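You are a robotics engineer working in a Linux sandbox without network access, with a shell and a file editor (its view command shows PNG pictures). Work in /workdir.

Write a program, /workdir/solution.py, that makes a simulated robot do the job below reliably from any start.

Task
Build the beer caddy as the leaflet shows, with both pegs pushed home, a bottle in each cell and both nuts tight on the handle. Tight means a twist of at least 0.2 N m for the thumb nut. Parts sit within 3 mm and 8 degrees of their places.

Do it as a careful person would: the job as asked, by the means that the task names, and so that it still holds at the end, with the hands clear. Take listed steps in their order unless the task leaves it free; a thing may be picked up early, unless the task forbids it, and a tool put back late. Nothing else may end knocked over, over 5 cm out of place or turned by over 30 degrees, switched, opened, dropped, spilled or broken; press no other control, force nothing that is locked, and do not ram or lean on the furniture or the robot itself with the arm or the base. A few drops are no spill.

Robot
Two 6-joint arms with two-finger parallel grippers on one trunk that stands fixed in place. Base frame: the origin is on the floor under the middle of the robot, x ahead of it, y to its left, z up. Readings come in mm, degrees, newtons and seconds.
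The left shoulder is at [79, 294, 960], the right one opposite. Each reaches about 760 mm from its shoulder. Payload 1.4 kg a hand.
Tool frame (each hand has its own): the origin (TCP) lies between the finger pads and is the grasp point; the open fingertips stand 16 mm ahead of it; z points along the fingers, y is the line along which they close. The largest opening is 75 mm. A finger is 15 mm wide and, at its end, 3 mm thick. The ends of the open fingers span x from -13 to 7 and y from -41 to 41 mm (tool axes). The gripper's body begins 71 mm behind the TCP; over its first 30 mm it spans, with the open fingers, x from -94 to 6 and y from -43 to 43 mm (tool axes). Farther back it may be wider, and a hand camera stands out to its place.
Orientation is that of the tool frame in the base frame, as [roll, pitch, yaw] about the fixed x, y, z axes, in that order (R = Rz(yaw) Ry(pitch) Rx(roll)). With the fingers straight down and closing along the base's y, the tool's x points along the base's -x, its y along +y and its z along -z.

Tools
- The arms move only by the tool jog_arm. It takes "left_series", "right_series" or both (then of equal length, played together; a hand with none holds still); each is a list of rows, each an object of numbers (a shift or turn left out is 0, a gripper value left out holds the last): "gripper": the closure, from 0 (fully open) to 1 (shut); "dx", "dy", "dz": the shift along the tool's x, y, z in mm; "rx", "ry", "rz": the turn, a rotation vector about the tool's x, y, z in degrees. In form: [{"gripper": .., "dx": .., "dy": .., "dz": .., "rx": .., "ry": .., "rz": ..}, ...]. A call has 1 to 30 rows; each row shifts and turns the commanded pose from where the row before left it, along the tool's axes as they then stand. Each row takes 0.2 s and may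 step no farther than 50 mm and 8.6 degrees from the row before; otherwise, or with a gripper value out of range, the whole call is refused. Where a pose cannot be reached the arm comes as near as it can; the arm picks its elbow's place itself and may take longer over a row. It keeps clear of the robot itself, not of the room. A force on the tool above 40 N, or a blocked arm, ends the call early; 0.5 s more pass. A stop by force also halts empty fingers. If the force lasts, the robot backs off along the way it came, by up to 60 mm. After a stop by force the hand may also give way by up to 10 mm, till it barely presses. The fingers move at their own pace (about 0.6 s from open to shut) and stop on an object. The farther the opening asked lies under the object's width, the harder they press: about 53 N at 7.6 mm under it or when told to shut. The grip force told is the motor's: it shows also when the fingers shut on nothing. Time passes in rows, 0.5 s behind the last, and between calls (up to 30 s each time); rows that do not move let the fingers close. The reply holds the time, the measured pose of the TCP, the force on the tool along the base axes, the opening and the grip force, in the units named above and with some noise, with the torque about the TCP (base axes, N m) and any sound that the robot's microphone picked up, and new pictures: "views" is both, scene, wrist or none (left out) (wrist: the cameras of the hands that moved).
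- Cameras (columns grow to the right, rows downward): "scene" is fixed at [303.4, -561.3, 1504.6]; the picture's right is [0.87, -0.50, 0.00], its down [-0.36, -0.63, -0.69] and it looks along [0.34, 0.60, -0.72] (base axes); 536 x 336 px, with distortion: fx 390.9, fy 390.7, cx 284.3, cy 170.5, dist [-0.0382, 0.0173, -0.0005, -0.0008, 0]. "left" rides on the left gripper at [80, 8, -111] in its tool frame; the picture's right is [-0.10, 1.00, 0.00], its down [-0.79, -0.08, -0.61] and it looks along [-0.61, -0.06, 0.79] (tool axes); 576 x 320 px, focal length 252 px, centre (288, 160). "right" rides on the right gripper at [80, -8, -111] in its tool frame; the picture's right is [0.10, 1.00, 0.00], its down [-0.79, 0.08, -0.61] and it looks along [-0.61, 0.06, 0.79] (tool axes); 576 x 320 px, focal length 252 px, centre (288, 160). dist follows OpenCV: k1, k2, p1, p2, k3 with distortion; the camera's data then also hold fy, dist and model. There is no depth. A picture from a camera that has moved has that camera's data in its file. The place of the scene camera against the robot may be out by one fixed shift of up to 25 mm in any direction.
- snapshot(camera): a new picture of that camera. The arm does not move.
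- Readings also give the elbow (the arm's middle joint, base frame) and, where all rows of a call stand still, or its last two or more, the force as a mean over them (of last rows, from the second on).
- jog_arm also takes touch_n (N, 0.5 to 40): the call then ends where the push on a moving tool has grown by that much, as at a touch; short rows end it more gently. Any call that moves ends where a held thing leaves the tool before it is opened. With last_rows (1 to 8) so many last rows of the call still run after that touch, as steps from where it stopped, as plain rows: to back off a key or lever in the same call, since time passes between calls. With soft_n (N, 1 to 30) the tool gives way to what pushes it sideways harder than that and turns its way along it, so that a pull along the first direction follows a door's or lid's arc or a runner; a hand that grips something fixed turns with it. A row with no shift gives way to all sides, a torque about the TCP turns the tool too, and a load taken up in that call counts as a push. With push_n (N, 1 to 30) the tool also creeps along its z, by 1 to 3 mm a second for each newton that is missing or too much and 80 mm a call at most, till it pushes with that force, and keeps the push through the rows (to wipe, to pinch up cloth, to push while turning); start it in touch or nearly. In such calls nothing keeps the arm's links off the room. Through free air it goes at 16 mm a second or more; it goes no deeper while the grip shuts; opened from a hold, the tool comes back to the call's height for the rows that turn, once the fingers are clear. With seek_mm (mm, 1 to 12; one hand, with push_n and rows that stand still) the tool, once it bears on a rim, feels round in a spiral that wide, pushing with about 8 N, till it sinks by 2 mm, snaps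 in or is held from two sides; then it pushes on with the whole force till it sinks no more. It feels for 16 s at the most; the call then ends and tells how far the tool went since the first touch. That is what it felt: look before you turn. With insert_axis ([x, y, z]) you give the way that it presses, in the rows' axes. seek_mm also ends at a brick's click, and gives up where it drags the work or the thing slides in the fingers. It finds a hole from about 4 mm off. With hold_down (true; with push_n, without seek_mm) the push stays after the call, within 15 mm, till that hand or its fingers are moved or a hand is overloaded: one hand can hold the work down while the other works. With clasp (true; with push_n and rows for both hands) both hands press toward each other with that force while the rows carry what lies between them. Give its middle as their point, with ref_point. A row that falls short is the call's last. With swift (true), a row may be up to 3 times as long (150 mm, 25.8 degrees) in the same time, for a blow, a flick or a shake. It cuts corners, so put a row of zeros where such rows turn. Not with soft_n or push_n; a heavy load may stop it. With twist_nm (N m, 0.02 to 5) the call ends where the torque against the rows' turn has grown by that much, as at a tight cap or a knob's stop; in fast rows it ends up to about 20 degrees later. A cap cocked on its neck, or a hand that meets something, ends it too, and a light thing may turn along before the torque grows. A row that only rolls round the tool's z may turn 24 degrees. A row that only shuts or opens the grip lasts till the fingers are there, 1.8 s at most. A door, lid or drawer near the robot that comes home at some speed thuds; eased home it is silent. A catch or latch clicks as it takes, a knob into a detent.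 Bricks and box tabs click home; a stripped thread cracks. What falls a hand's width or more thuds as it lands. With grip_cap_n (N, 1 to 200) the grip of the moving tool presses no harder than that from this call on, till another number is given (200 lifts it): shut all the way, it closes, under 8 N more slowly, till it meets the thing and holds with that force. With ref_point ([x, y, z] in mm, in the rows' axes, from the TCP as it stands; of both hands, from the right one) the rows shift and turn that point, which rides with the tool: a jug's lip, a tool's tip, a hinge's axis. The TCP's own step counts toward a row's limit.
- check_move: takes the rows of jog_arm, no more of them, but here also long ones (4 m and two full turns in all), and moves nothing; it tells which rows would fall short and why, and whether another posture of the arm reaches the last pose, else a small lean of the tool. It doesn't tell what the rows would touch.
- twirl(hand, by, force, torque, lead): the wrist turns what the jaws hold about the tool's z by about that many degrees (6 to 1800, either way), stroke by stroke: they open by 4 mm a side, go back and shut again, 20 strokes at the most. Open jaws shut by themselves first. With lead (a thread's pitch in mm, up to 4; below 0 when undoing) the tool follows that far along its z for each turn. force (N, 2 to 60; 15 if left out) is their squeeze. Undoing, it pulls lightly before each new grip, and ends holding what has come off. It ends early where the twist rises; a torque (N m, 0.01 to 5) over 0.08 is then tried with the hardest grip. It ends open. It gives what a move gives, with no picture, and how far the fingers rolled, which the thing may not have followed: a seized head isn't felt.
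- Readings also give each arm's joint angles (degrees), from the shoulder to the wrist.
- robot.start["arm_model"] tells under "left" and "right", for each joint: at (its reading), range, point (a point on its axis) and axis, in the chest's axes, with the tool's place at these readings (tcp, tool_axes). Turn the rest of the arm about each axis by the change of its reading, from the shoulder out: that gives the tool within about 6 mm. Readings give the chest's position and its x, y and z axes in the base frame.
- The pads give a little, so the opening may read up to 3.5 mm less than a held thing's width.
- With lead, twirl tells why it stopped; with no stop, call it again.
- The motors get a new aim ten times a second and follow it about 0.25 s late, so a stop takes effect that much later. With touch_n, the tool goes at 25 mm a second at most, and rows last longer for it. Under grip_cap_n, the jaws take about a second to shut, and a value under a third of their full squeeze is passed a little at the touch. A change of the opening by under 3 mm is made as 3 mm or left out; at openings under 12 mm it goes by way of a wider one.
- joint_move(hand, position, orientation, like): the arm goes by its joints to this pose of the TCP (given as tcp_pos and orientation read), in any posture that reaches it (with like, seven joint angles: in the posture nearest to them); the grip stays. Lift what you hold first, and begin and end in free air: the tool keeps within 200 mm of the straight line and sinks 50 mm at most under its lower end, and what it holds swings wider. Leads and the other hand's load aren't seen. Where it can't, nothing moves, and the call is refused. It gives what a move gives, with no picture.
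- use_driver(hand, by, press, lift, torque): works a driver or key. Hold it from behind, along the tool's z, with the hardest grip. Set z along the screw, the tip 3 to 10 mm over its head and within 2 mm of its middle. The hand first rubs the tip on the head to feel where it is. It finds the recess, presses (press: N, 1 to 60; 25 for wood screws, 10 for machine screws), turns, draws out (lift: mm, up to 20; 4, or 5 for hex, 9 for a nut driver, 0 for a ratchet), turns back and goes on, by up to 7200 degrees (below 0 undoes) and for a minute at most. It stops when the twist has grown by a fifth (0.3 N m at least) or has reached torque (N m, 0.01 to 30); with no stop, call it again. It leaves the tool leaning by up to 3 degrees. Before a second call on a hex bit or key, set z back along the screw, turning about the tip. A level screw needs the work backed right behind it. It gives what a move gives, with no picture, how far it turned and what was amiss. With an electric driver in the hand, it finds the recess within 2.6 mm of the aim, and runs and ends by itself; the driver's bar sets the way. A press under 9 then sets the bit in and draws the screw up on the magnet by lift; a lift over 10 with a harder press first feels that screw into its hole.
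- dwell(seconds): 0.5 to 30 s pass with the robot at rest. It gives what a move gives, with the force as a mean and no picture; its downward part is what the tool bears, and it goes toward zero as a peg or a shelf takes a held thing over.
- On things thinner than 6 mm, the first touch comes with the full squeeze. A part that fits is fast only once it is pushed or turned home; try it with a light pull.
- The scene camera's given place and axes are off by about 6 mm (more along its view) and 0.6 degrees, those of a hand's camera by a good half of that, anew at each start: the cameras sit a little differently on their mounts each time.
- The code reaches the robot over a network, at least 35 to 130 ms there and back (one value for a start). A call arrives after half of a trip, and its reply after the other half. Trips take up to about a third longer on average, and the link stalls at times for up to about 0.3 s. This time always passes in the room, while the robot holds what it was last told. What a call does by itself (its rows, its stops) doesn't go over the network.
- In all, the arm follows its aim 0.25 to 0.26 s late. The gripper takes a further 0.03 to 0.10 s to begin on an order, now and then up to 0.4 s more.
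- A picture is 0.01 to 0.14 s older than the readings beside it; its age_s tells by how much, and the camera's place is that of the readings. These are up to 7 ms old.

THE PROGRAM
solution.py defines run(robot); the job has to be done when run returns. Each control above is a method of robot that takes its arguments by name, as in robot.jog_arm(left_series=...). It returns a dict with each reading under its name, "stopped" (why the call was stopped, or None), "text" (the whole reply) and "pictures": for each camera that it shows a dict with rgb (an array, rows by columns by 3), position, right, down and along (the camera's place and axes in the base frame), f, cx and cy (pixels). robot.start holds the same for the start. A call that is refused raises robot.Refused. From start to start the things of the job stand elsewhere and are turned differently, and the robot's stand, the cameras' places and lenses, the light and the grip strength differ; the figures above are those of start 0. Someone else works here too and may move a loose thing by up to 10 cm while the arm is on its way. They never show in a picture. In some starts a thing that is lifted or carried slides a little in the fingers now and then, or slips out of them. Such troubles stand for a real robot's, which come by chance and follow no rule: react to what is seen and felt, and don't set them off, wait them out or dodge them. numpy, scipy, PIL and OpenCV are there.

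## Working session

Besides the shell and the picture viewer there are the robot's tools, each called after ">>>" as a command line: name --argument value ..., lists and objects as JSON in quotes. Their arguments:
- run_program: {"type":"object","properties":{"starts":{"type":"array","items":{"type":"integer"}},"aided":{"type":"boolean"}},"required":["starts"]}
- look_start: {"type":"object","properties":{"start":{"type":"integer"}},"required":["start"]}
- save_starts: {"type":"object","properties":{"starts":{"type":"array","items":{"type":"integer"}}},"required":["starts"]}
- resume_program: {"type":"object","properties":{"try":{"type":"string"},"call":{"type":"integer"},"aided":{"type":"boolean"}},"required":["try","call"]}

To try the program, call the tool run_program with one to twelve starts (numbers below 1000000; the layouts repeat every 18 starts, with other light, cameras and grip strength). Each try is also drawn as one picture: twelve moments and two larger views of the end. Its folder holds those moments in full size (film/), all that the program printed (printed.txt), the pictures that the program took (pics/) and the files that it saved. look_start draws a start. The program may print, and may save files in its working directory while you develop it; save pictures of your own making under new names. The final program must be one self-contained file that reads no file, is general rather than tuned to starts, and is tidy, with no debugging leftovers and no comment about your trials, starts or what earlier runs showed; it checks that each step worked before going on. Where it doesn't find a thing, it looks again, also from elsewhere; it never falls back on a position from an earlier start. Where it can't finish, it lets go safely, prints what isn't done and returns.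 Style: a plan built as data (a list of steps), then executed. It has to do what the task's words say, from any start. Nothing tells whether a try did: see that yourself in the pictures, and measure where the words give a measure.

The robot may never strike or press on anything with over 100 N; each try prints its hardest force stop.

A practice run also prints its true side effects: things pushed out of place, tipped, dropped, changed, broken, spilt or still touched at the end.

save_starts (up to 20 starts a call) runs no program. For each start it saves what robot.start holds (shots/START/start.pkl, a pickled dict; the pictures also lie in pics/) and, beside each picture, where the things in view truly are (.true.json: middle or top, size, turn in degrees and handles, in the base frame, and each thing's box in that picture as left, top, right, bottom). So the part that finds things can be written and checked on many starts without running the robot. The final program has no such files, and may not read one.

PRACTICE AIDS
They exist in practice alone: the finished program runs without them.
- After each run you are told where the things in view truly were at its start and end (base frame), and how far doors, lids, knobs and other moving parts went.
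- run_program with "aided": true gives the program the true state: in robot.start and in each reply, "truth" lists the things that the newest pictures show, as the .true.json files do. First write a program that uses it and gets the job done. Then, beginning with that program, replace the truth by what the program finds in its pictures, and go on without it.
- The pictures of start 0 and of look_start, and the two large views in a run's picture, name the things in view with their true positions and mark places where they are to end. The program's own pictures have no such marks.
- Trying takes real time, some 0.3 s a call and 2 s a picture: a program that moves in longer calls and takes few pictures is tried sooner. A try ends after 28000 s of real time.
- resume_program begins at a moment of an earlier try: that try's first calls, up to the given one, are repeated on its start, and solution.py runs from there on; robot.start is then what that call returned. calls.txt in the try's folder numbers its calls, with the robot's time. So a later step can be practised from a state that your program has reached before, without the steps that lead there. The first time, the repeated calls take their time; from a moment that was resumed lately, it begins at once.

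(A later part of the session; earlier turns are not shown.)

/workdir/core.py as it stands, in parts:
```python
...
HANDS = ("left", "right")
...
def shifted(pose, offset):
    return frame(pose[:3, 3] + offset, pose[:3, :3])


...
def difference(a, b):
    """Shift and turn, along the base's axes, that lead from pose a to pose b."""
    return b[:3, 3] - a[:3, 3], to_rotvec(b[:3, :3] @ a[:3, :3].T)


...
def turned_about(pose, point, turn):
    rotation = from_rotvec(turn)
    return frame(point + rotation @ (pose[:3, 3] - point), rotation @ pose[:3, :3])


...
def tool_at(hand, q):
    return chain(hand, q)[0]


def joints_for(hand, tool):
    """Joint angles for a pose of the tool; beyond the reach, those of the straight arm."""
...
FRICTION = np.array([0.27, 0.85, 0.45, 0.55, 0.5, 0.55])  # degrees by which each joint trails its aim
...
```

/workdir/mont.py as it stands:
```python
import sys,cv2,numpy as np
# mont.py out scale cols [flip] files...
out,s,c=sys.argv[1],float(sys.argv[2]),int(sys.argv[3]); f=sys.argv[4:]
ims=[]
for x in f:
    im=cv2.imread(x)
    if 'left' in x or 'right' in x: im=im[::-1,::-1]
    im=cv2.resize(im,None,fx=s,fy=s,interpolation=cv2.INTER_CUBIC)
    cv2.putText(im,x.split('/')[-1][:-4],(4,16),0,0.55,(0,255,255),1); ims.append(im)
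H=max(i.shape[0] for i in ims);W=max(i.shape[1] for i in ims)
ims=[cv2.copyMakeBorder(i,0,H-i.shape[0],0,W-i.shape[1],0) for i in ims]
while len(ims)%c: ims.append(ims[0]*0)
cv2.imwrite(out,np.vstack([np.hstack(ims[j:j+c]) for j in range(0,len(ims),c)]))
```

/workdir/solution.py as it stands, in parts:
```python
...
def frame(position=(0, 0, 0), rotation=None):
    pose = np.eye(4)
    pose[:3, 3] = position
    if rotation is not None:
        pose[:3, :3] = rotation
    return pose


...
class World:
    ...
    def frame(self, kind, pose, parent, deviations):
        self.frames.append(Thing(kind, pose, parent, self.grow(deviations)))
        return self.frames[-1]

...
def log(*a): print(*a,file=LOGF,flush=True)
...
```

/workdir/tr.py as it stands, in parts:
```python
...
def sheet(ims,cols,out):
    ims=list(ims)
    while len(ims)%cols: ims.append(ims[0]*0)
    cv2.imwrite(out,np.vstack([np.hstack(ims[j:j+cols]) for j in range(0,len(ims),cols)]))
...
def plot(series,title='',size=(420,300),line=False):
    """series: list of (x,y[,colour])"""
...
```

```bash
cd /workdir; cat runs/010_start0/log.txt | cut -c1-170; grep -v "move " runs/010_start9/log.txt | cut -c1-170 | head -40
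```

```text
   look 0 left 2.1s  | missing notched divider bottle nut
   look 0 right 0.5s  | missing bottle
   look 0 left 0.3s  | missing bottle
   look 0 right 0.2s  | missing bottle
      move 1 left rows 12 err [-0.5 -1.3 -0.1] [-0.1  0.1 -0.1] F [-1.4 -0.1 -0.7] w 75.0
   look 2 left 0.2s slat:0.00/33 forked:0.01/49 board :0.01/44 end bo:0.27/32 end bo:0.59/61 | missing bottle
      move 3 left rows 16 err [ 4.8  1.9 -2.1] [ 0.4 -0.8 -0.1] F [3.8 2.  0.7] w 75.0
   look 4 left 0.2s board :0.33/30 nut:0.58/13 | missing
== state 4 t=13.3 found
[4 13s] grasp ('left', 'handle', array([414.,  31., 740.]), np.float64(2.7))
[4 13s] rest right
      move 5 right rows 12 err [0.7 0.7 1.2] [-0.2 -0.6  0.1] F [0.9 0.2 0.2] w 75.0
   look 6 right 0.1s divide:0.27/18 notche:0.48/23 bottle:0.57/16 nut:0.57/13 | missing
      move 7 left rows 22 err [-3.3  3.7 -2.7] [ 0.4  0.7 -0.1] F [-1.6  0.4  0.4] w 44.0
   look 8 left 0.1s handle:0.92/98 nut:0.11/8 | missing
[8 34s] grasp ('left', 'handle', array([422.,  38., 740.]), np.float64(2.7))
      move 9 left rows 2 err [ 3.1 -3.2  4.5] [-0.5 -0.7 -0. ] F [ 0.6 -0.1 -1.4] w 44.0
   look 10 left 0.1s floor:0.52/116 divide:0.06/5 handle:0.92/85 peg:0.54/10 nut:0.51/13 | missing
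      move 11 left rows 5 err [ 1.9 -1.6  2.8] [-0.3 -0.4  0.4] F [-0.1  0.7  0.1] w 44.0
   look 12 left 0.1s handle:0.90/98 nut:0.00/6 nut:0.52/11 | missing
      move 13 left rows 6 err [-0.9  0.2 -2.4] [-0.1  0.1 -0.2] F [-0.4  0.5 -0.1] w 44.0
      move 15 left rows 6 err [-0.   1.7 -3.5] [0.2 0.3 0.2] F [ 0.5 -0.1 -0.2] w 25.3
   look 16 left 0.1s handle:0.84/80 nut:0.50/8 | missing
[16 44s] set_down (array([439., 458., 740.]), 8)
      move 18 left rows 45 err [ 4.3  2.4 11.1] [ 0.8 -1.4  0.1] F [ 1.   0.3 -0.1] w 25.3
   look 19 left 0.1s slat r:0.37/41 slat:0.53/20 board :0.52/19 handle:0.74/80 | missing
      move 20 left rows 6 err [-4.7 -2.7 -7.2] [-0.6  0.9  0. ] F [-1.5 -0.5  1.9] w 25.3
      move 21 left rows 2 err [-2.6 -1.9  1.8] [-0.5  0.6 -0.1] F [-1.8 -0.3  4.4] w 25.3
      move 23 left rows 6 err [-4.  -1.5 -9.1] [-0.6  1.1  0.2] F [ 0.1  1.2 -0.4] w 44.3
   look 24 left 0.1s slat r:0.43/59 slat:0.44/33 forked:0.54/53 floor:0.57/37 handle:0.84/99 | missing
[24 62s] slide (array([404.,  99., 740.]), 120)
[24 62s] grasp ('left', 'floor', array([560.,  95., 740.]), np.float64(0.9))
      move 25 left rows 20 err [-2.7  0.2 -5.7] [ 0.1  0.8 -0.1] F [-2.5  0.5  0. ] w 27.3
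   look 26 left 0.1s floor:0.64/252 nut:0.51/16 | missing
      move 27 left rows 5 err [ 1.3 -0.   0. ] [-0.3  0.1 -0. ] F [ 0.5 -0.1 -0.1] w 27.3
   look 28 left 0.1s floor:0.72/221 nut:0.53/15 | missing
      move 29 left rows 5 err [-0.   0.1  0.7] [ 0.2 -0.   0. ] F [-2.   1.   1.7] w 27.3
      move 31 left rows 24 err [ 8.4  1.4 -0. ] [ 1.  -1.3 -0.3] F [ 2.3  0.4 -1.2] w 19.6
      move 33 left rows 6 err [-1.   0.2 -3.5] [ 0.5  0.4 -0.1] F [0.  0.3 0. ] w 27.6
   look 34 left 0.1s slat r:0.51/55 nut:0.56/11 | missing
== state 34 t=81.5 end
slat rack [430.5 312.2 740. ] -1.1 0.0
slat [378.  312.5 744. ] -91.1 0.1
slat [430.2 311.7 743.9] -91.1 0.1
forked divider [482.4 310.9 744. ] -91.1 0.1
board rack [614.  326.8 740. ] -1.0 0.0
end board [613.7 296.9 744.1] 89.1 0.1
end board [614.7 359.8 744.1] -91.7 0.1
floor [409.9 105.1 740. ] 120.7 0.0
bottle [ 619.9 -232.   740. ] 4.3 0.0
bottle [ 782.5 -220.9  740. ] 4.1 0.0
bottle [ 619.4 -142.2  740. ] 3.9 0.0
handle [435.7 455.4 740. ] 8.4 0.0
peg [349.1 -47.  749. ] 83.6 0.0
peg [500.4 -88.4 749. ] -65.2 0.0
nut [ 378.  -160.6  740. ] 4.2 0.0
divider stand [ 425.1 -215.6  739.9] -0.7 0.0
notched divider [ 426.1 -216.6  743.7] -1.3 0.1
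nut [662.6 -72.3 740. ] 1.3 0.0
bottle [700.6 160.2 740. ] 1.5 0.0
   look 0 left 1.8s  | missing floor notched divider bottle
   look 0 right 0.7s board :0.12/10 end bo:0.02/6 bottle:0.45/13 handle:0.42/41 peg:0.60/20 | missing notched divider bottle
   look 0 left 0.2s end bo:0.53/13 peg:0.54/17 | missing notched divider bottle
   look 0 right 0.2s  | missing notched divider bottle
   look 2 right 0.3s  | missing
== state 2 t=8.4 found
[2 8s] grasp ('left', 'nut', array([435., 111., 740.]), np.float64(2.2))
   look 4 left 0.1s slat r:0.40/35 divide:0.31/20 nut:0.62/33 peg:0.42/12 | missing
   look 6 left 0.1s floor:0.00/7 divide:0.33/17 notche:0.45/8 nut:0.58/36 peg:0.43/13 | missing
   look 10 left 0.1s nut:0.54/31 divide:0.30/20 notche:0.57/9 peg:0.37/12 | missing
[10 32s] set_down (array([494., 408., 740.]), 13)
   look 13 left 0.1s slat r:0.29/34 board :0.22/26 end bo:0.57/71 nut:0.35/31 | missing
   look 18 left 0.1s slat r:0.30/32 board :0.39/21 nut:0.52/33 | missing
[18 49s] grasp ('left', 'bottle', array([369., -38., 740.]), np.float64(1.9))
   look 20 left 0.1s divide:0.36/23 notche:0.54/11 bottle:0.59/63 | missing
   look 22 left 0.1s divide:0.36/22 notche:0.58/12 bottle:0.60/63 | missing
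   look 26 left 0.1s bottle:0.54/53 divide:0.38/21 notche:0.53/10 | missing
[26 66s] set_down (array([400., 406., 740.]), 12)
   look 29 left 0.1s board :0.27/15 bottle:0.43/58 | missing
   look 34 left 0.1s board :0.28/12 bottle:0.63/45 | missing
Traceback (most recent call last):
  File "solution.py", line 1934, in run
    b.find_all(); save(b,'found'); b.move_caddy(SEATS)
                                   ~~~~~~~~~~~~^^^^^^^
  File "solution.py", line 1850, in move_caddy
    self.park(moves[0].take.blockers[0], taboo + [(self.floor.shape, pose) for pose in moves[0].give.pose])
    ~~~~~~~~~^^^^^^^^^^^^^^^^^^^^^^^^^^^^^^^^^^^^^^^^^^^^^^^^^^^^^^^^^^^^^^^^^^^^^^^^^^^^^^^^^^^^^^^^^^^^^^
  File "solution.py", line 1800, in park
  File "solution.py", line 1633, in parking_for
    raise Trouble(f"there is no place to which the {kind} can be moved")
<run_path>.Trouble: there is no place to which the handle can be moved

== state 34 t=80.9 end
slat rack [453.2 275.6 740. ] 0.8 0.0
slat [400.7 274.7 743.9] -89.3 0.2
slat [452.8 275.7 743.9] -89.4 0.2
forked divider [505.  276.6 744. ] -89.3 0.1
board rack [636.4 296.4 740.1] 0.9 0.0
end board [636.5 266.3 744.1] 90.8 0.1
end board [635.5 331.  744.1] -89.1 0.1
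```

View /workdir/runs/010_start0/film.png

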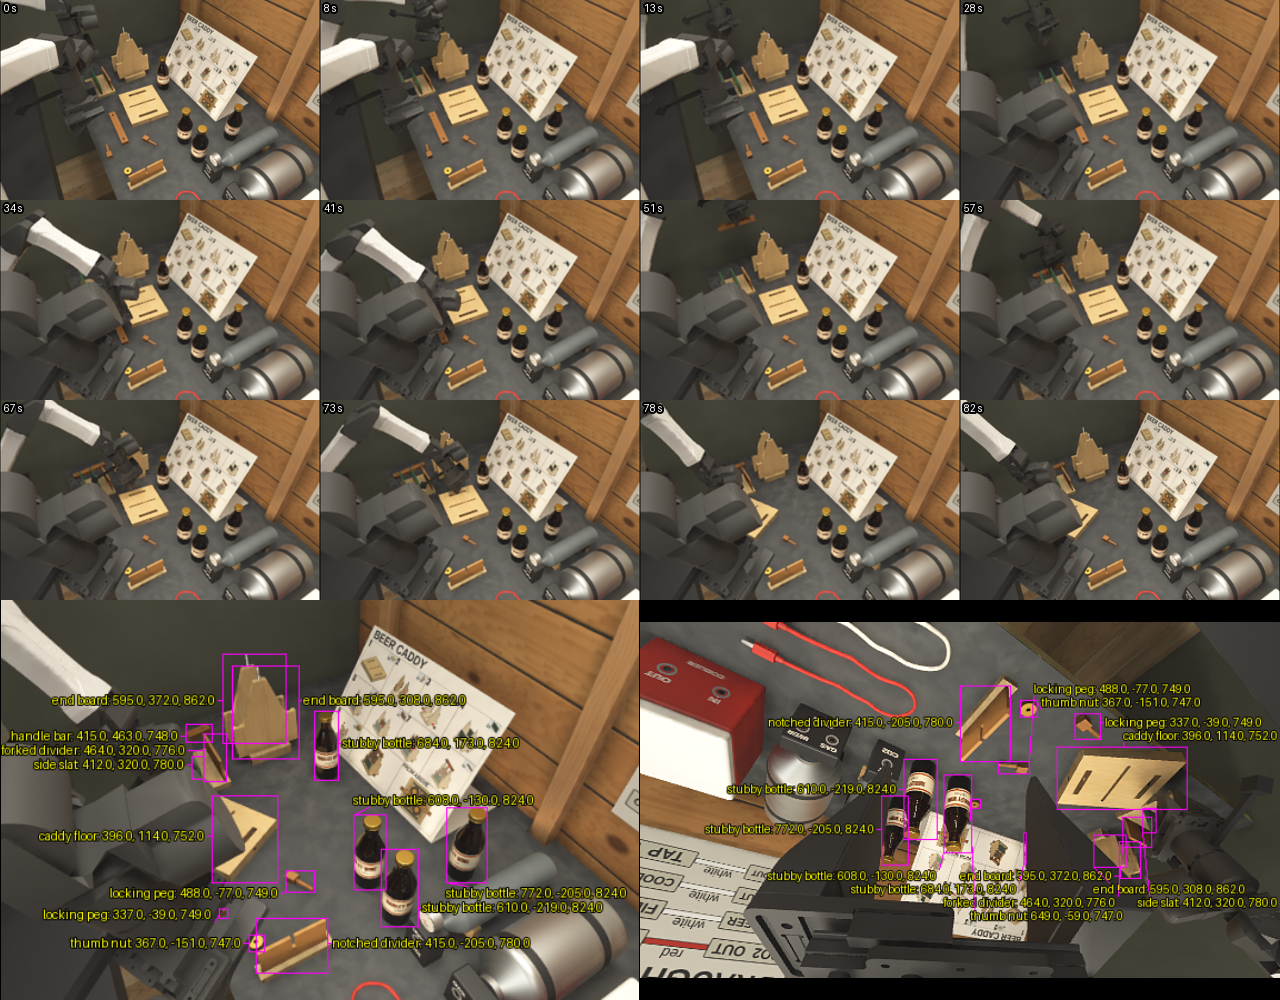

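```bash
cd /workdir; cat > k2.py <<'E'
from tr import *
import sys
for run in sys.argv[1:]:
  C=pickle.load(open(run+'/calls.pkl','rb')); print(run)
  for c in C:
    if 'way' not in c or c['hand']!='left': continue
    h=c['hand']; W=np.array([c['before'][h]]+c['way']); A=np.array(c['aims'][h]); q=c['after'][h]
    s=np.sign(W[-1]-W[-3 if len(W)>2 else 0])
    print(c['n'],'f' if c['free'] else 'c',(c['held'][h] or '-')[:3],'dq',(W[-1]-W[0]).round(0),'lag',(A[-1]-q),'err',(q-W[-1]))
E
python k2.py runs/010_start0 runs/010_start9 | cut -c1-190; python mont.py v/a.png 0.9 2 runs/010_start0/o00{02,04,10,24}.jpg runs/010_start9/o00{06,20}.jpg
```

```text
runs/010_start0
1 f - dq [-16.  26. -30. -10.  33. -60.] lag [-0.42  0.96 -0.61 -0.61  0.55 -0.57] err [ 0.15 -0.11  0.16  0.06 -0.05  0.02]
3 f - dq [-18. -10.   9.  17. -40.  41.] lag [-0.42 -1.19  0.69  0.29 -0.6   0.57] err [ 0.01  0.42 -0.36 -0.9   0.14 -0.03]
7 f - dq [ 56.  20.   1. -22.   5. -56.] lag [ 0.31  0.85 -0.18 -0.67  0.63 -0.32] err [-0.16 -0.06  0.85  0.07 -0.13 -0.23]
9 f - dq [ 0. -0. -1.  0. -1. -0.] lag [ 0.2  -0.95 -0.25  0.28 -0.61 -0.39] err [ 0.1  -0.18 -0.83  0.17  0.08  0.06]
11 f - dq [ 0.  3.  3. -5. -0.  0.] lag [ 0.24  1.04  0.36 -0.71 -0.64  0.29] err [ 0.   -0.18 -0.39  0.03  0.05  0.38]
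13 c - dq [ 0.  2.  1. -3. -0. -0.] lag [ 0.24  0.86 -0.14 -0.3  -0.45 -0.25] err [ 0.    0.12  0.36 -0.4  -0.15 -0.16]
15 c han dq [ 0. -4. -2.  5.  0.  0.] lag [ 0.1  -1.38 -0.26  0.42 -0.01 -0.05] err [-0.17  0.46  0.04 -0.14  0.02  0.02]
18 f han dq [-61.  -7.  12.  -8.   3.  41.] lag [-0.35  0.67  0.37 -0.84  0.46  0.28] err [-0.03 -1.6  -0.15  0.13  0.15  0.05]
20 f han dq [-0.  5.  2. -5.  1. -0.] lag [-0.36  1.3  -0.25 -0.5   0.69 -0.11] err [ 0.    0.79  0.6  -0.32 -0.21  0.03]
21 c han dq [ 0.  0. -0. -1.  0. -0.] lag [-0.08  1.56 -0.36 -1.59  0.81 -0.05] err [ 0.04 -0.14 -0.07  0.98 -0.2  -0.03]
23 c - dq [-0. -6. -1.  7. -0. -0.] lag [-0.27 -0.81 -0.85  0.75  0.15 -0.56] err [-0.09  1.18  0.41 -0.4  -0.14  0.11]
25 f - dq [ 37.   0.  -4. -18.   5.  21.] lag [ 0.25  0.81 -0.64 -0.55 -0.47 -0.41] err [ 0.01  0.6   0.21 -0.06 -0.12 -0.04]
27 f - dq [-0.  5. -5. -1.  0. -0.] lag [-0.21  0.62 -0.11 -0.81 -0.23 -0.41] err [-0.15  0.27 -0.52  0.25 -0.36 -0.04]
29 c - dq [-0.  3. -2. -2.  0. -0.] lag [-0.3   0.74 -0.18 -0.91  0.37 -0.43] err [ 0.07 -0.03 -0.11  0.19  0.24  0.02]
31 c - dq [ 14. -30.  54. -13.  17.  48.] lag [ 0.42 -0.88  0.93  1.12 -0.74  1.08] err [-0.14  0.71 -0.84 -0.85  1.35 -0.77]
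33 c - dq [ 3. -8. -1. 10.  1.  3.] lag [ 0.07 -1.01 -0.19  0.38  0.37  0.21] err [ 0.2   0.84 -0.1  -0.11  0.24  0.1 ]
runs/010_start9
3 f - dq [ 11.  33. -14. -25.  -0. -19.] lag [ 0.23  1.   -0.87 -0.35 -0.34 -0.27] err [ 0.04 -0.15  0.42 -0.2  -0.16 -0.28]
5 f - dq [ 1.  2.  2. -5. -0.  1.] lag [ 0.23  1.2  -0.42 -0.04 -0.38  0.21] err [ 0.   -0.2   0.55 -0.32  0.03  0.55]
7 c - dq [ 0.  3.  0. -3. -0. -0.] lag [ 0.31  0.89 -0.28 -0.75 -0.36 -0.21] err [-0.08  0.23 -0.08  0.59  0.01 -0.15]
9 c nut dq [ 0. -4. -2.  6.  0.  0.] lag [ 0.04 -1.39 -0.75  0.73  0.1  -0.06] err [-0.08  0.75 -0.18  0.13  0.03  0.02]
12 f nut dq [-40.   7. -15.   8.   0.   4.] lag [ 0.25  0.65 -0.49 -0.79  0.54  0.75] err [-0.02  0.47 -0.44  0.63  0.08 -0.48]
14 f nut dq [ 0.  2.  3. -6.  1.  1.] lag [ 0.16  0.48  0.64 -0.69  0.58  0.48] err [ 0.07  0.23 -0.73  0.53 -0.03  0.21]
15 c nut dq [-0.  1.  1. -2.  0. -0.] lag [-0.21  0.93  0.36 -0.56  0.1  -0.34] err [-0.15 -0.37  0.15 -0.07 -0.    0.2 ]
17 c - dq [-0. -5. -2.  6. -0. -0.] lag [-0.16 -0.95 -0.9   0.83  0.09  0.15] err [ 0.06 -0.15  0.52 -0.36  0.01  0.06]
19 f - dq [ 62. -49.  50. -43.   1.   2.] lag [-0.18  0.48  0.44 -0.61  0.43  0.28] err [-0.17  0.09  0.08 -0.02  0.13  0.29]
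21 f - dq [-1.  6. -2. -4. -1. -0.] lag [-0.35  0.55 -0.82 -0.48 -0.49 -0.26] err [-0.    0.01  0.38 -0.13  0.02 -0.11]
23 c - dq [-0.  4. -2. -2.  0.  0.] lag [-0.15  0.42 -0.6  -0.72 -0.13  0.36] err [ 0.06  0.14 -0.18  0.19  0.11 -0.05]
25 c bot dq [ 0. -3. -5.  8. -0.  0.] lag [-0.13 -2.62 -1.4  -2.23  0.1   0.14] err [ 0.04  1.51  0.62  2.79 -0.12 -0.12]
28 f bot dq [-66. -23.  21.  -3.  -4.  -6.] lag [-0.47 -1.36 -0.37 -4.3  -0.43 -0.24] err [ 0.11  0.26  0.74  3.78 -0.06 -0.02]
30 f bot dq [  1.   3.   4. -12.   1.  -0.] lag [-0.02  0.39 -0.19 -3.39  0.39 -0.52] err [ 0.1   0.08 -0.12  2.87  0.09  0.27]
31 c bot dq [-0.  1.  2. -5. -0. -0.] lag [-0.3   0.24  0.31 -3.4  -0.22 -0.32] err [-0.17  0.15 -0.54  0.21 -0.24  0.08]
33 c - dq [ -1. -11.   1.  10.  -1.  -1.] lag [-0.63 -0.66  1.01  0.13 -0.78 -0.66] err [ 0.17 -0.71 -1.23 -1.79  0.33  0.42]
```

View /workdir/v/a.png

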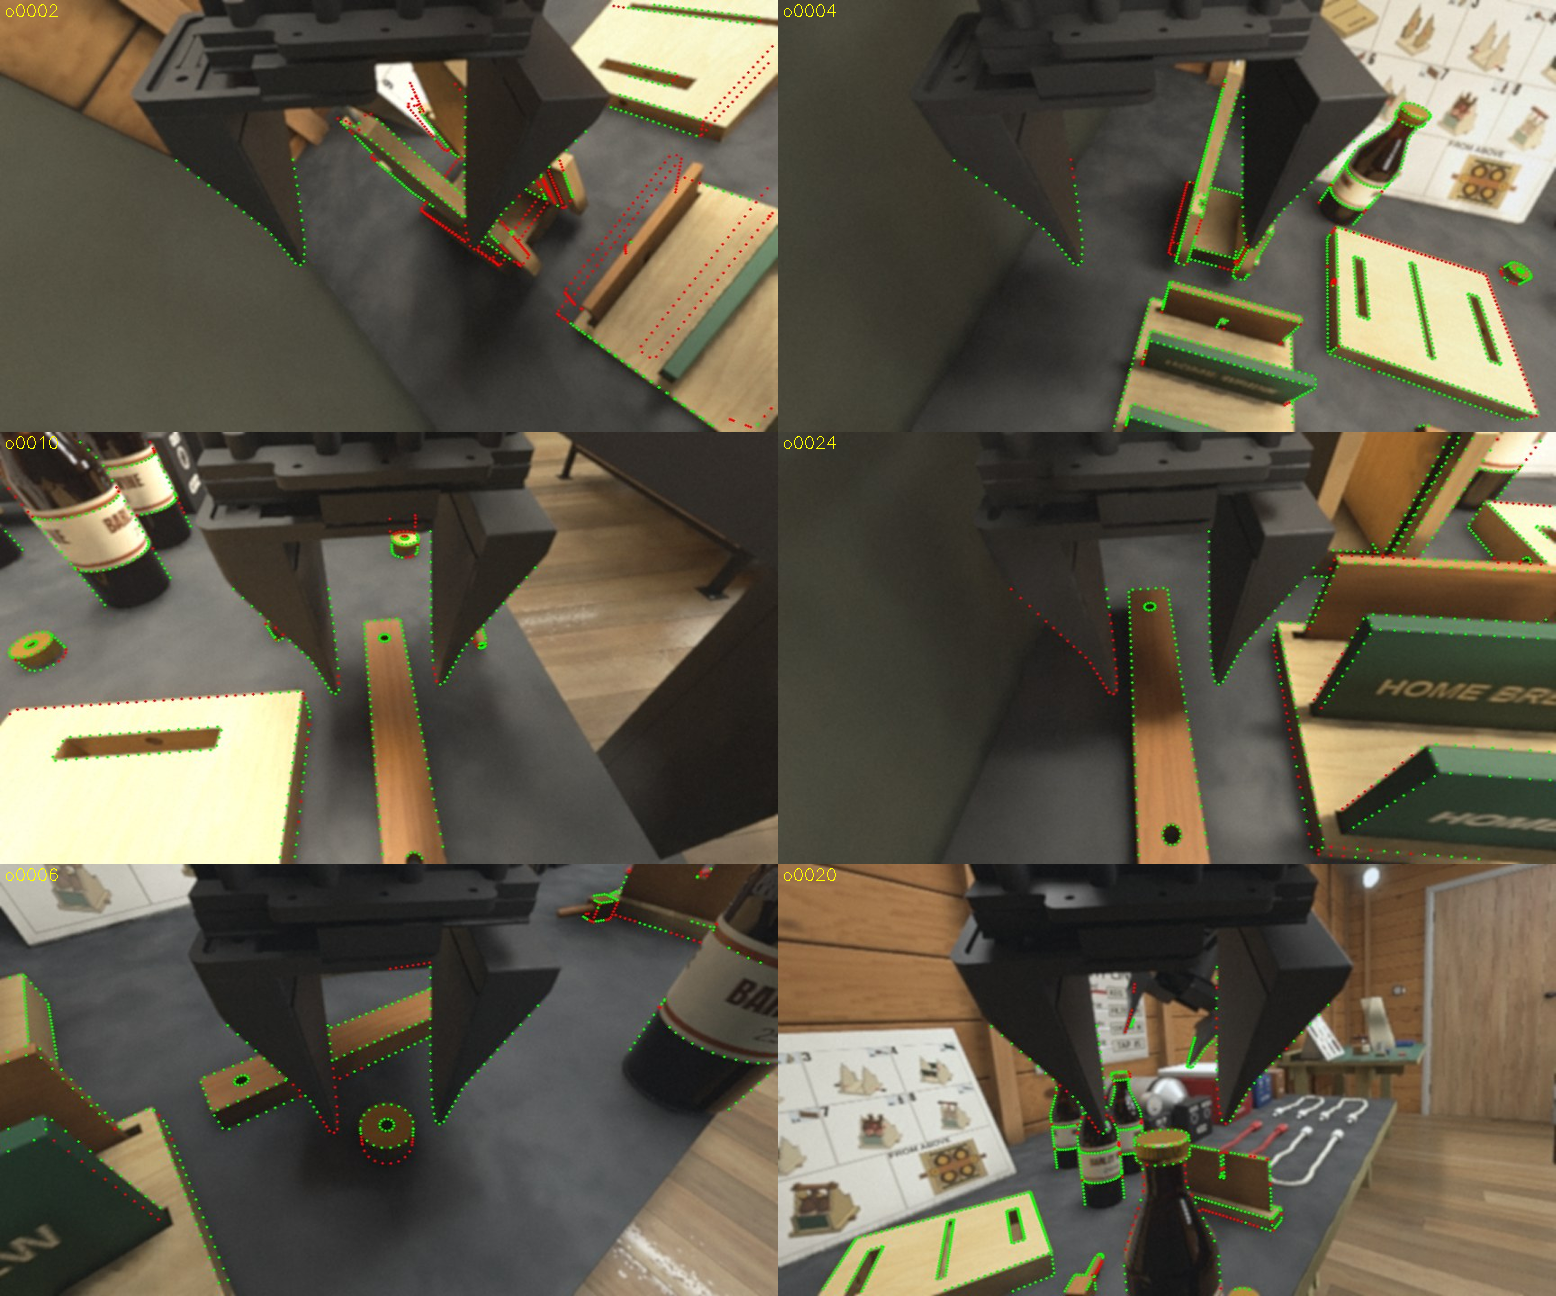

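```bash
cd /workdir; cat > k2.py <<'E'
from tr import *
import sys
P={j:[[],[],[]] for j in range(6)}
for run in sys.argv[1:]:
  C=pickle.load(open(run+'/calls.pkl','rb'))
  for c in C:
    if 'way' not in c or c['held'][c['hand']]=='bottle' or c['reply'][c['hand']+'_gripper_width']<20: continue
    h=c['hand']; W=np.array([c['before'][h]]+c['way']); A=np.array(c['aims'][h]); q=c['after'][h]
    A=np.vstack([c['before'][h],A])
    for j in range(6):
        d=np.diff(W[:,j]); s=np.sign(d[-1]); k=len(d)-1
        while k>0 and np.sign(d[k-1])==s: k-=1
        run_=W[-1,j]-W[k,j]
        P[j][0 if len(W)>10 else 1].append((np.sign(run_)*np.abs(run_)**.5,A[-1,j]-q[j]))
        if j in(1,2) and (A[-1,j]-q[j])*s<0.1 and abs(run_)>.7: print(run[-3:],c['n'],h,j,'way',W[-5:,j]-W[-1,j],'aim',A[-6:,j]-W[-1,j],'q',round(q[j]-W[-1,j],2))
sheet([plot([np.array(x).T for x in P[j][:2]],'J%d lag vs sqrt(last run)'%(j+1)) for j in range(6)],3,'v/a.png')
E
python k2.py runs/010_start* | cut -c1-190
```

```text
rt0 7 left 2 way [-0.1  -0.06 -0.03 -0.01  0.  ] aim [0.57 0.61 0.64 0.66 0.67 0.67] q 0.85
rt0 13 left 2 way [-0.69 -0.5  -0.32 -0.15  0.  ] aim [-0.47 -0.28 -0.1   0.07  0.22  0.22] q 0.36
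rt0 20 left 2 way [-1.14 -0.79 -0.49 -0.22  0.  ] aim [-0.79 -0.44 -0.13  0.14  0.36  0.36] q 0.6
rt2 1 right 2 way [4.46 2.63 1.22 0.32 0.  ] aim [ 4.01  2.18  0.77 -0.13 -0.45 -0.45] q -1.01
rt2 11 right 2 way [-0.42 -0.25 -0.12 -0.03  0.  ] aim [0.36 0.53 0.66 0.75 0.78 0.78] q 1.28
rt2 16 right 2 way [14.75  9.17  4.46  1.21  0.  ] aim [15.26  9.68  4.97  1.72  0.51  0.51] q 0.23
rt2 20 right 2 way [-5.96 -3.55 -1.66 -0.44  0.  ] aim [-4.97 -2.57 -0.68  0.54  0.98  0.98] q 1.04
rt2 24 left 2 way [3.07 1.8  0.83 0.22 0.  ] aim [ 2.73  1.47  0.5  -0.12 -0.33 -0.33] q -0.38
rt2 28 left 2 way [1.58 1.21 0.83 0.42 0.  ] aim [1.61 1.24 0.86 0.45 0.03 0.03] q 0.04
rt2 30 left 2 way [1.83 1.44 1.01 0.53 0.  ] aim [1.86 1.47 1.03 0.55 0.03 0.03] q -0.15
rt2 33 left 2 way [-1.66 -1.93 -1.43 -0.5   0.  ] aim [-1.63 -1.9  -0.59  0.34  0.84  0.84] q 1.14
rt2 38 left 2 way [-2.6  -1.88 -1.2  -0.58  0.  ] aim [-2.89 -2.16 -1.49 -0.86 -0.29 -0.29] q 0.09
rt2 40 right 2 way [3.12 1.82 0.84 0.22 0.  ] aim [ 2.48  1.19  0.21 -0.42 -0.63 -0.63] q -0.68
rt2 59 right 2 way [-0.49 -0.35 -0.22 -0.1   0.  ] aim [-0.05  0.1   0.23  0.35  0.45  0.45] q 0.42
rt9 1 right 2 way [-0.93 -0.56 -0.26 -0.07  0.  ] aim [-0.48 -0.11  0.19  0.38  0.45  0.45] q 0.47
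rt9 5 left 2 way [-2.05 -0.77 -0.46 -0.21  0.  ] aim [-2.05 -0.63 -0.33 -0.07  0.14  0.14] q 0.55
```

View /workdir/v/a.png

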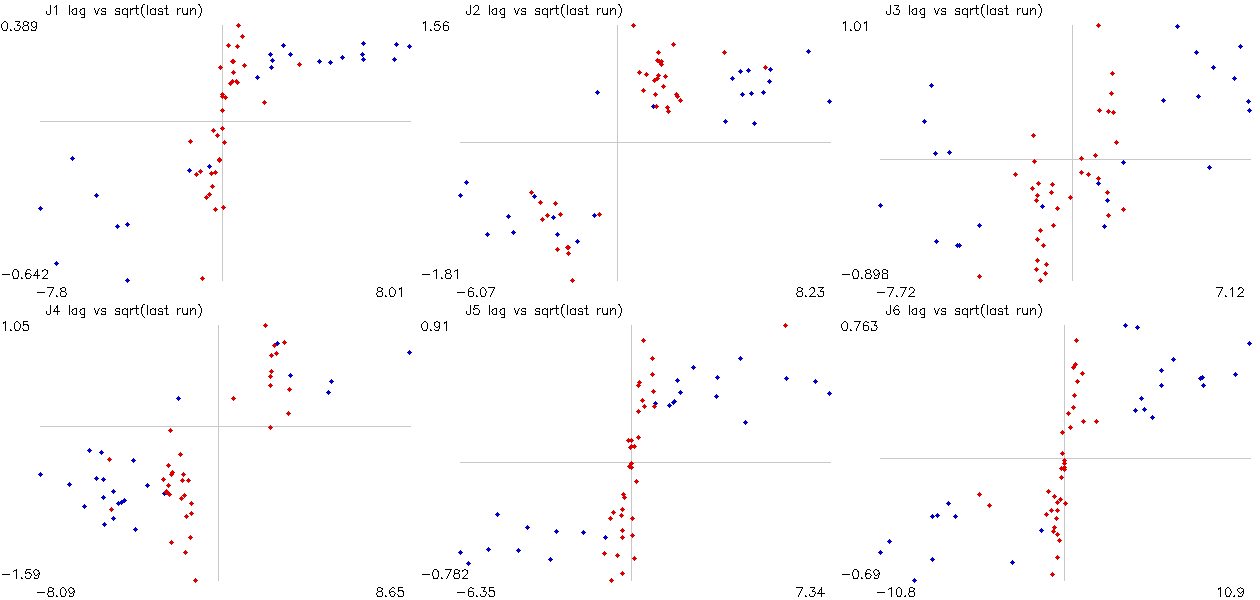

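```bash
cd /workdir; cat > k3.py <<'E'
from tr import *
import sys
from scipy.optimize import least_squares
for s in range(6):
    r=pickle.load(open(f'shots/{s}/start.pkl','rb')); print(s,r['left_tcp_pos'],r['left_orientation'],r['right_tcp_pos'],r['right_orientation'],r['left_joint angles'])
for run in sys.argv[1:]:
  C=pickle.load(open(run+'/calls.pkl','rb'))
  for h in HANDS:
    D=[]; M0=tool_at(h,C[0]['before'][h])
    for c in C:
        if c.get('hand')!=h or c['held'][h]=='bottle' or c['reply'][h+'_gripper_width']<20 or np.abs(c['reply'][h+'_ft_force']).max()>3: continue
        W=np.array([c['before'][h]]+c['way']); s=np.zeros(6)
        for j in range(6):
            d=np.diff(W[:,j]); k=len(d)-1
            while k>0 and np.sign(d[k-1])==np.sign(d[-1]): k-=1
            if abs(W[-1,j]-W[k,j])>1.2: s[j]=np.sign(d[-1])
        D.append((tool_at(h,c['aims'][h][-1]),c['after'][h],s))
    if len(D)<9: continue
    def res(p,useG=True):
        out=[]
        for A,q,s in D:
            T=shifted(turned_about(A,M0[:3,3],p[3:6]),p[:3]) if useG else A
            out.append((joints_for(h,T)-q-s*p[6:12]-(0 if useG else p[:6]))*np.abs(s))
        return np.ravel(out)
    n=np.abs([d[2] for d in D]).sum(0)
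    for g in(False,True):
        o=least_squares(res,np.r_[np.zeros(6),FRICTION],args=(g,)); print(run,h,len(D),g,o.x,'rms',np.sqrt((o.fun.reshape(-1,6)**2).sum(0)/n))
E
python k3.py runs/010_start* | cut -c1-200
```

```text
0 [332.2, 203.3, 963.3] [-179.9, -1.6, 179.7] [270.2, -50.7, 962.9] [179.9, 0.9, -179.8] [16.8, 14.3, 0.0, 92.5, 74.7, 89.5, 16.5]
1 [325.8, 224.4, 998.9] [-179.8, 0.5, 179.9] [292.5, -408.4, 959.6] [-179.3, -1.2, 179.8] [13.7, 9.9, 0.0, 89.5, 80.2, 89.9, 13.6]
2 [347.0, 192.6, 964.0] [-179.5, 0.9, -180.0] [269.2, -448.4, 1008.4] [180.0, -0.3, 179.8] [17.9, 15.7, 0.0, 90.1, 73.2, 89.8, 17.9]
3 [286.7, 171.3, 1030.6] [-179.1, 0.3, 179.9] [310.0, -124.2, 992.2] [-180.0, 0.3, -179.6] [25.1, 6.5, 0.0, 86.2, 86.7, 89.3, 25.0]
4 [348.7, 188.2, 963.8] [179.5, 0.5, 179.7] [279.6, -433.7, 960.5] [-179.0, -0.9, 179.6] [18.9, 17.1, 0.0, 88.5, 74.1, 90.6, 18.6]
5 [315.3, 235.8, 963.1] [-179.4, -0.2, 179.8] [290.7, -416.6, 960.8] [-179.1, -0.8, 179.9] [11.9, 7.5, 0.0, 100.4, 72.1, 89.4, 11.7]
runs/010_start0 left 13 False [-0.09 -0.09 -0.1  -0.07  0.04 -0.09  0.3   0.98  0.26  0.59  0.51  0.34] rms [0.08 0.21 0.25 0.18 0.06 0.08]
runs/010_start0 left 13 True [-0.39 -0.67 -0.47  0.05  0.18  0.02  0.32  0.99  0.31  0.61  0.55  0.35] rms [0.06 0.17 0.23 0.18 0.07 0.08]
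runs/010_start2 left 10 False [ 0.04 -0.2  -0.25 -0.16  0.07  0.05  0.19  1.1  -0.09  0.67  0.5   0.31] rms [0.05 0.31 0.24 0.36 0.21 0.1 ]
runs/010_start2 left 10 True [-0.71  0.2  -1.22  0.18  0.37  0.16  0.17  1.1   0.06  0.71  0.66  0.28] rms [0.06 0.29 0.15 0.39 0.21 0.23]
runs/010_start2 right 20 False [-0.02 -0.19  0.14 -0.05 -0.01  0.04  0.3   0.9   0.27  0.63  0.49  0.48] rms [0.11 0.29 0.42 0.21 0.12 0.13]
runs/010_start2 right 20 True [ 0.97 -0.25  0.28 -0.12  0.16  0.12  0.29  0.88  0.28  0.62  0.44  0.47] rms [0.14 0.3  0.38 0.18 0.12 0.18]
runs/010_start9 left 11 False [ 0.91 -0.14 -0.26  0.01 -0.01  0.12 -0.67  0.85  0.48  0.56  0.49  0.39] rms [0.01 0.28 0.29 0.26 0.05 0.19]
runs/010_start9 left 11 True [-0.82  0.76 -1.4   0.43  0.29 -0.09  0.2   0.87  0.47  0.59  0.73  0.38] rms [0.02 0.28 0.24 0.21 0.27 0.14]
```

```bash
cd /workdir; cat > k1.py <<'E'
from tr import *
L=pickle.load(open('runs/007_start5/log.pkl','rb'))
print([(k,len(list(g))) for k,g in itertools.groupby([t[:2] for t,C,r in L])])
ims=[]
for name in('near','far'):
    D=[]
    for tag,C,r in L:
        if tag[0]!=name or tag[1]!='ramp': continue
        h='left'
        T=frame(r[h+'_tcp_pos'],Rotation.from_euler('xyz',r[h+'_orientation'],degrees=True).as_matrix())
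        D.append((joints_for(h,C),joints_for(h,T)))
    a,q=map(np.array,zip(*D)); n=np.arange(len(a))
    for j in(1,2,3): ims.append(plot([(n,a[:,j]),(n,q[:,j])],f'{name} J{j+1}',(600,330),True))
sheet(ims,3,'v/a.png')
E
python k1.py; grep -n "ramp" -B8 -A8 runs/007_start5/solution.py | tail -40
```

```text
[('ne', 1), (('near', 'ramp'), 144), (('near', 'away'), 1), (('near', 'back'), 1), (('near', 'dither'), 1), (('near', 'away'), 1), (('near', 'back'), 1), (('near', 'dither'), 1), (('near', 'away'), 1), (('near', 'back'), 1), (('near', 'dither'), 1), (('near', 'away'), 1), (('near', 'back'), 1), (('near', 'dwell'), 1), ('fa', 1), (('far', 'ramp'), 144), (('far', 'away'), 1), (('far', 'back'), 1), (('far', 'dither'), 1), (('far', 'away'), 1), (('far', 'back'), 1), (('far', 'dither'), 1), (('far', 'away'), 1), (('far', 'back'), 1), (('far', 'dither'), 1), (('far', 'away'), 1), (('far', 'back'), 1), (('far', 'dwell'), 1), ('t', 2), (('press', 770), 1), (('press', 760), 1), (('press', 755), 1), (('press', 750), 1), (('press', 745), 1), (('press', 740), 1), (('press', 730), 1), (('press', 720), 1), (('press', 730), 1), (('press', 745), 1), (('press', 760), 1), (('press', 790), 1), ('to', 1), ('nu', 1), ('up', 2), ('do', 1)]
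12-    def P(p,y=0,pi=0): return frame(p,pointing(y,pi))
13-    for name,T0 in(('near',P([330,130,930],-20,5)),('far',P([560,60,960],-25,40))):
14-        path([T0],name)
15-        q0=joints_for(h,T0)
16-        for j in range(6):
17-            step=[.2,.25,.25,.4,.4,.4][j]
18-            for k in list(range(1,7))+list(range(5,-7,-1))+list(range(-5,1)):
19-                q=q0.copy(); q[j]+=k*step
20:                path([tool_at(h,q)],(name,'ramp',j))
21-        for rep in range(3):
22-            q=q0+np.random.uniform(-4,4,6); path([tool_at(h,q)],(name,'away')); path([T0],(name,'back'))
23-            path([tool_at(h,q0+a*np.array([1,1.2,1.2,1.5,1.5,1.5])) for a in(1.2,1.2,-1,-1,.85,.85,-.7,-.7,.55,.55,-.4,-.4,.3,.3,-.2,-.2,.1,.1,0)],(name,'dither'))
24-        path([tool_at(h,q0+3)],(name,'away')); path([T0],(name,'back'))
25-        r=robot.dwell(seconds=10); log.append(((name,'dwell'),T0,r))
26-    path([P([380,130,950],-20,10)],'t',dict(gripper=1))
27-    path([P([380,130,790],-20,10)],'t',views='wrist')
28-    for z in(770,760,755,750,745,740,730,720,730,745,760,790):
```

View /workdir/v/a.png

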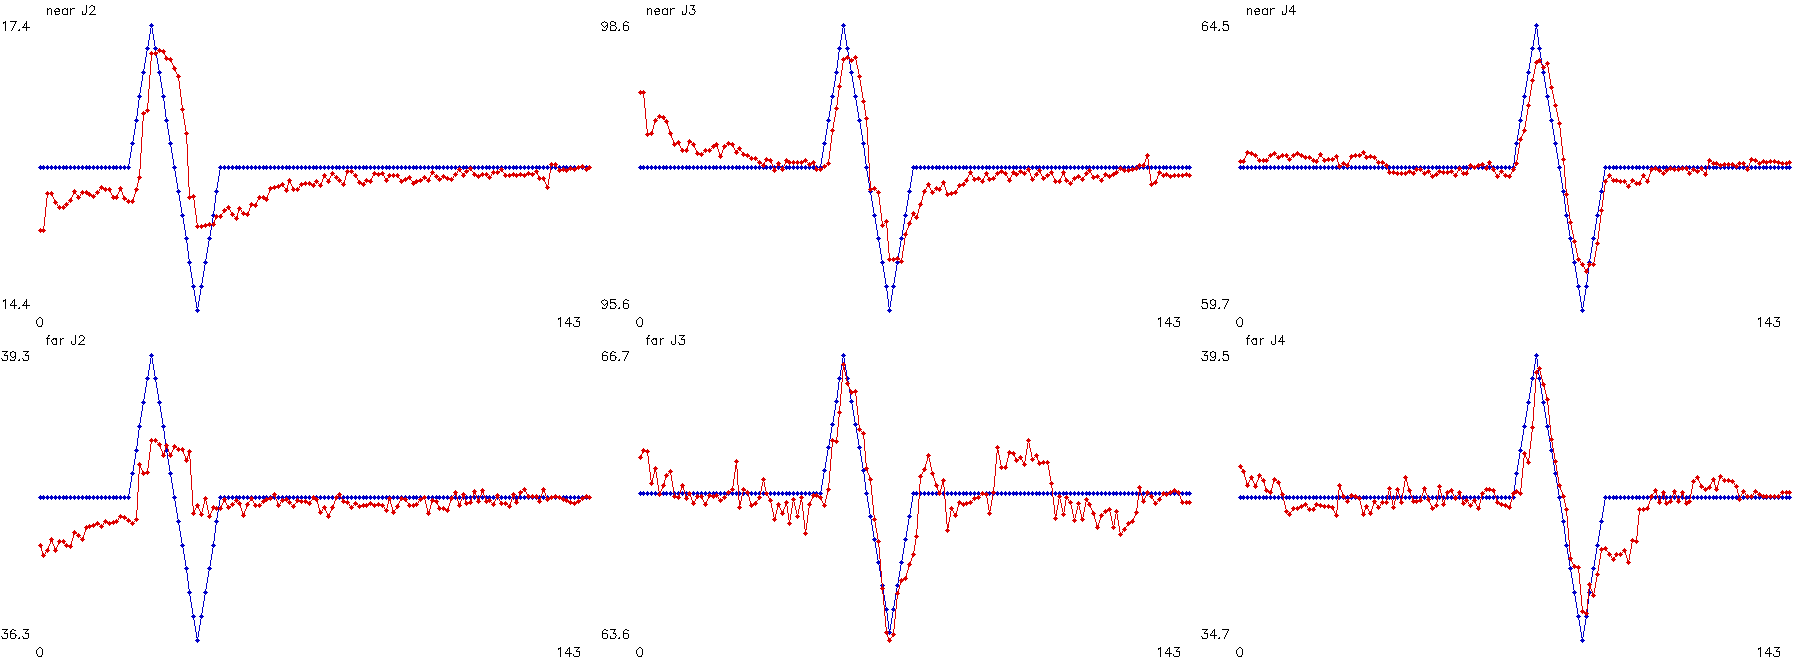

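```bash
cd /workdir; cat > k1.py <<'E'
from tr import *
L=pickle.load(open('runs/007_start5/log.pkl','rb'))
R=[(C,r) for t,C,r in L if t[:2]==('far','ramp')]
for C,r in R[96:106]+R[122:134]:
    h='left'; T=frame(r[h+'_tcp_pos'],Rotation.from_euler('xyz',r[h+'_orientation'],degrees=True).as_matrix())
    print(r['time'],joints_for(h,C),joints_for(h,T),r['left_joint angles'],r['left_tcp_pos'],r['right_tcp_pos'],r['right_orientation'])
E
python k1.py
```

```text
234.8 [25.74 37.76 65.17 37.07 90.87  0.57] [25.72 37.68 65.62 36.11 90.63  0.62] [25.7, 37.7, 0.0, 65.6, 36.1, 90.7, 0.7] [562.0, 59.7, 959.9] [290.7, -416.7, 960.8] [-179.1, -0.8, 179.8]
235.6 [25.74 37.76 65.17 37.07 91.27  0.57] [25.81 37.67 65.61 36.03 91.19  0.69] [25.8, 37.7, 0.0, 65.6, 36.1, 91.2, 0.7] [562.6, 60.2, 960.2] [290.7, -416.7, 960.8] [-179.1, -0.8, 179.8]
236.4 [25.74 37.76 65.17 37.07 91.67  0.57] [25.87 37.68 65.53 36.1  91.47  0.66] [25.8, 37.6, 0.0, 65.6, 36.1, 91.4, 0.6] [562.7, 60.4, 960.5] [290.7, -416.7, 960.8] [-179.1, -0.8, 179.8]
237.3 [25.74 37.76 65.17 37.07 92.07  0.57] [25.68 37.74 65.57 36.11 91.67  0.67] [25.7, 37.7, 0.0, 65.6, 36.1, 91.7, 0.7] [563.6, 62.7, 959.7] [290.7, -416.7, 960.8] [-179.1, -0.8, 179.8]
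238.1 [25.74 37.76 65.17 37.07 92.47  0.57] [25.73 37.76 65.49 36.17 92.04  0.63] [25.7, 37.7, 0.0, 65.6, 36.1, 92.1, 0.7] [563.9, 63.2, 959.9] [290.7, -416.7, 960.8] [-179.1, -0.8, 179.8]
238.9 [25.74 37.76 65.17 37.07 92.87  0.57] [25.75 37.59 65.75 35.98 92.42  0.72] [25.7, 37.7, 0.0, 65.6, 36.1, 92.4, 0.7] [564.0, 64.1, 960.2] [290.7, -416.7, 960.8] [-179.1, -0.8, 179.8]
239.7 [25.74 37.76 65.17 37.07 92.47  0.57] [25.74 37.73 65.54 36.35 92.25  0.64] [25.7, 37.7, 0.0, 65.6, 36.3, 92.3, 0.7] [563.3, 64.0, 959.5] [290.7, -416.7, 960.8] [-179.1, -0.8, 179.8]
240.6 [25.74 37.76 65.17 37.07 92.07  0.57] [25.81 37.71 65.59 36.32 92.29  0.7 ] [25.8, 37.7, 0.0, 65.6, 36.3, 92.3, 0.7] [563.0, 63.5, 959.4] [290.7, -416.7, 960.8] [-179.1, -0.8, 179.8]
241.4 [25.74 37.76 65.17 37.07 91.67  0.57] [25.88 37.65 65.5  36.87 91.97  0.67] [25.9, 37.7, 0.0, 65.5, 36.8, 92.0, 0.7] [560.8, 62.8, 959.4] [290.7, -416.6, 960.8] [-179.1, -0.8, 179.8]
242.2 [25.74 37.76 65.17 37.07 91.27  0.57] [25.7  37.64 65.51 36.86 91.41  0.61] [25.7, 37.7, 0.0, 65.3, 37.0, 91.5, 0.6] [560.9, 63.0, 959.4] [290.7, -416.7, 960.8] [-179.1, -0.8, 179.8]
256.1 [25.74 37.76 65.17 37.07 90.47  1.77] [25.71 37.66 65.   37.23 90.11  1.08] [25.7, 37.7, 0.0, 64.9, 37.3, 90.1, 1.1] [559.5, 58.9, 961.7] [290.7, -416.7, 960.8] [-179.1, -0.8, 179.8]
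256.9 [25.74 37.76 65.17 37.07 90.47  2.17] [25.76 37.79 64.81 37.38 90.15  1.73] [25.7, 37.8, 0.0, 64.9, 37.3, 90.1, 1.7] [559.3, 58.1, 961.4] [290.7, -416.7, 960.8] [-179.1, -0.8, 179.8]
257.7 [25.74 37.76 65.17 37.07 90.47  2.57] [25.83 37.7  64.98 37.2  90.46  2.09] [25.8, 37.7, 0.0, 64.9, 37.3, 90.5, 2.1] [559.3, 58.0, 961.5] [290.7, -416.7, 960.8] [-179.1, -0.8, 179.8]
258.6 [25.74 37.76 65.17 37.07 90.47  2.97] [25.71 37.81 64.73 37.43 90.37  2.23] [25.7, 37.7, 0.0, 64.9, 37.3, 90.3, 2.2] [559.7, 58.7, 961.6] [290.7, -416.7, 960.8] [-179.1, -0.8, 179.8]
259.4 [25.74 37.76 65.17 37.07 90.47  2.57] [25.82 37.84 64.78 37.36 90.41  2.16] [25.8, 37.8, 0.0, 64.9, 37.3, 90.5, 2.2] [559.4, 57.9, 961.2] [290.7, -416.7, 960.8] [-179.1, -0.8, 179.8]
260.2 [25.74 37.76 65.17 37.07 90.47  2.17] [25.71 37.77 64.85 37.36 90.41  2.15] [25.7, 37.7, 0.0, 64.9, 37.3, 90.4, 2.1] [559.6, 58.9, 961.4] [290.7, -416.7, 960.8] [-179.1, -0.8, 179.8]
261.0 [25.74 37.76 65.17 37.07 90.47  1.77] [25.71 37.77 64.88 37.34 90.41  2.15] [25.7, 37.7, 0.0, 64.9, 37.3, 90.4, 2.1] [559.6, 58.9, 961.3] [290.7, -416.7, 960.8] [-179.1, -0.8, 179.8]
261.8 [25.74 37.76 65.17 37.07 90.47  1.37] [25.73 37.76 64.97 37.26 90.4   1.78] [25.7, 37.7, 0.0, 65.1, 37.2, 90.4, 1.8] [559.6, 59.0, 960.9] [290.7, -416.7, 960.8] [-179.1, -0.8, 179.8]
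262.6 [25.74 37.76 65.17 37.07 90.47  0.97] [25.76 37.72 65.24 37.03 90.46  1.5 ] [25.7, 37.7, 0.0, 65.2, 37.1, 90.4, 1.5] [559.5, 59.2, 960.0] [290.7, -416.7, 960.8] [-179.1, -0.8, 179.8]
263.5 [25.74 37.76 65.17 37.07 90.47  0.57] [25.76 37.84 65.09 37.17 90.31  0.97] [25.8, 37.8, 0.0, 65.1, 37.2, 90.4, 1.0] [559.5, 59.1, 959.6] [290.7, -416.7, 960.8] [-179.1, -0.8, 179.8]
264.3 [25.74 37.76 65.17 37.07 90.47  0.17] [25.86 37.74 65.18 37.08 90.42  0.74] [25.8, 37.7, 0.0, 65.1, 37.1, 90.4, 0.7] [559.3, 58.7, 960.1] [290.7, -416.7, 960.8] [-179.1, -0.8, 179.8]
265.2 [25.74 37.76 65.17 37.07 90.47 -0.23] [25.65 37.76 65.15 37.09 90.32  0.27] [25.7, 37.8, 0.0, 65.1, 37.2, 90.4, 0.3] [560.3, 60.6, 960.1] [290.7, -416.7, 960.8] [-179.1, -0.8, 179.8]
```

```bash
cd /workdir; cat > k1.py <<'E'
from tr import *
L=pickle.load(open('runs/007_start5/log.pkl','rb')); ims=[]
for name in('near','far'):
    R=[(C,r) for t,C,r in L if t[:2]==(name,'ramp')]; h='left'
    T=[frame(r[h+'_tcp_pos'],Rotation.from_euler('xyz',r[h+'_orientation'],degrees=True).as_matrix()) for C,r in R]
    d=np.array([np.r_[difference(C,t)] for (C,r),t in zip(R,T)]); n=np.arange(len(d))
    lag=np.array([joints_for(h,C)-np.delete(r['left_joint angles'],2) for C,r in R])
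    ims+=[plot([(n,d[:,k]) for k in range(3)],name+' xyz error (b,r,g)',(900,300),True),plot([(n,lag[:,k]) for k in range(6)],name+' lag J1..6 (b,r,g,k,m,y)',(900,300),True)]
sheet(ims,2,'v/a.png')
E
python k1.py
```

```text
(no output)
```

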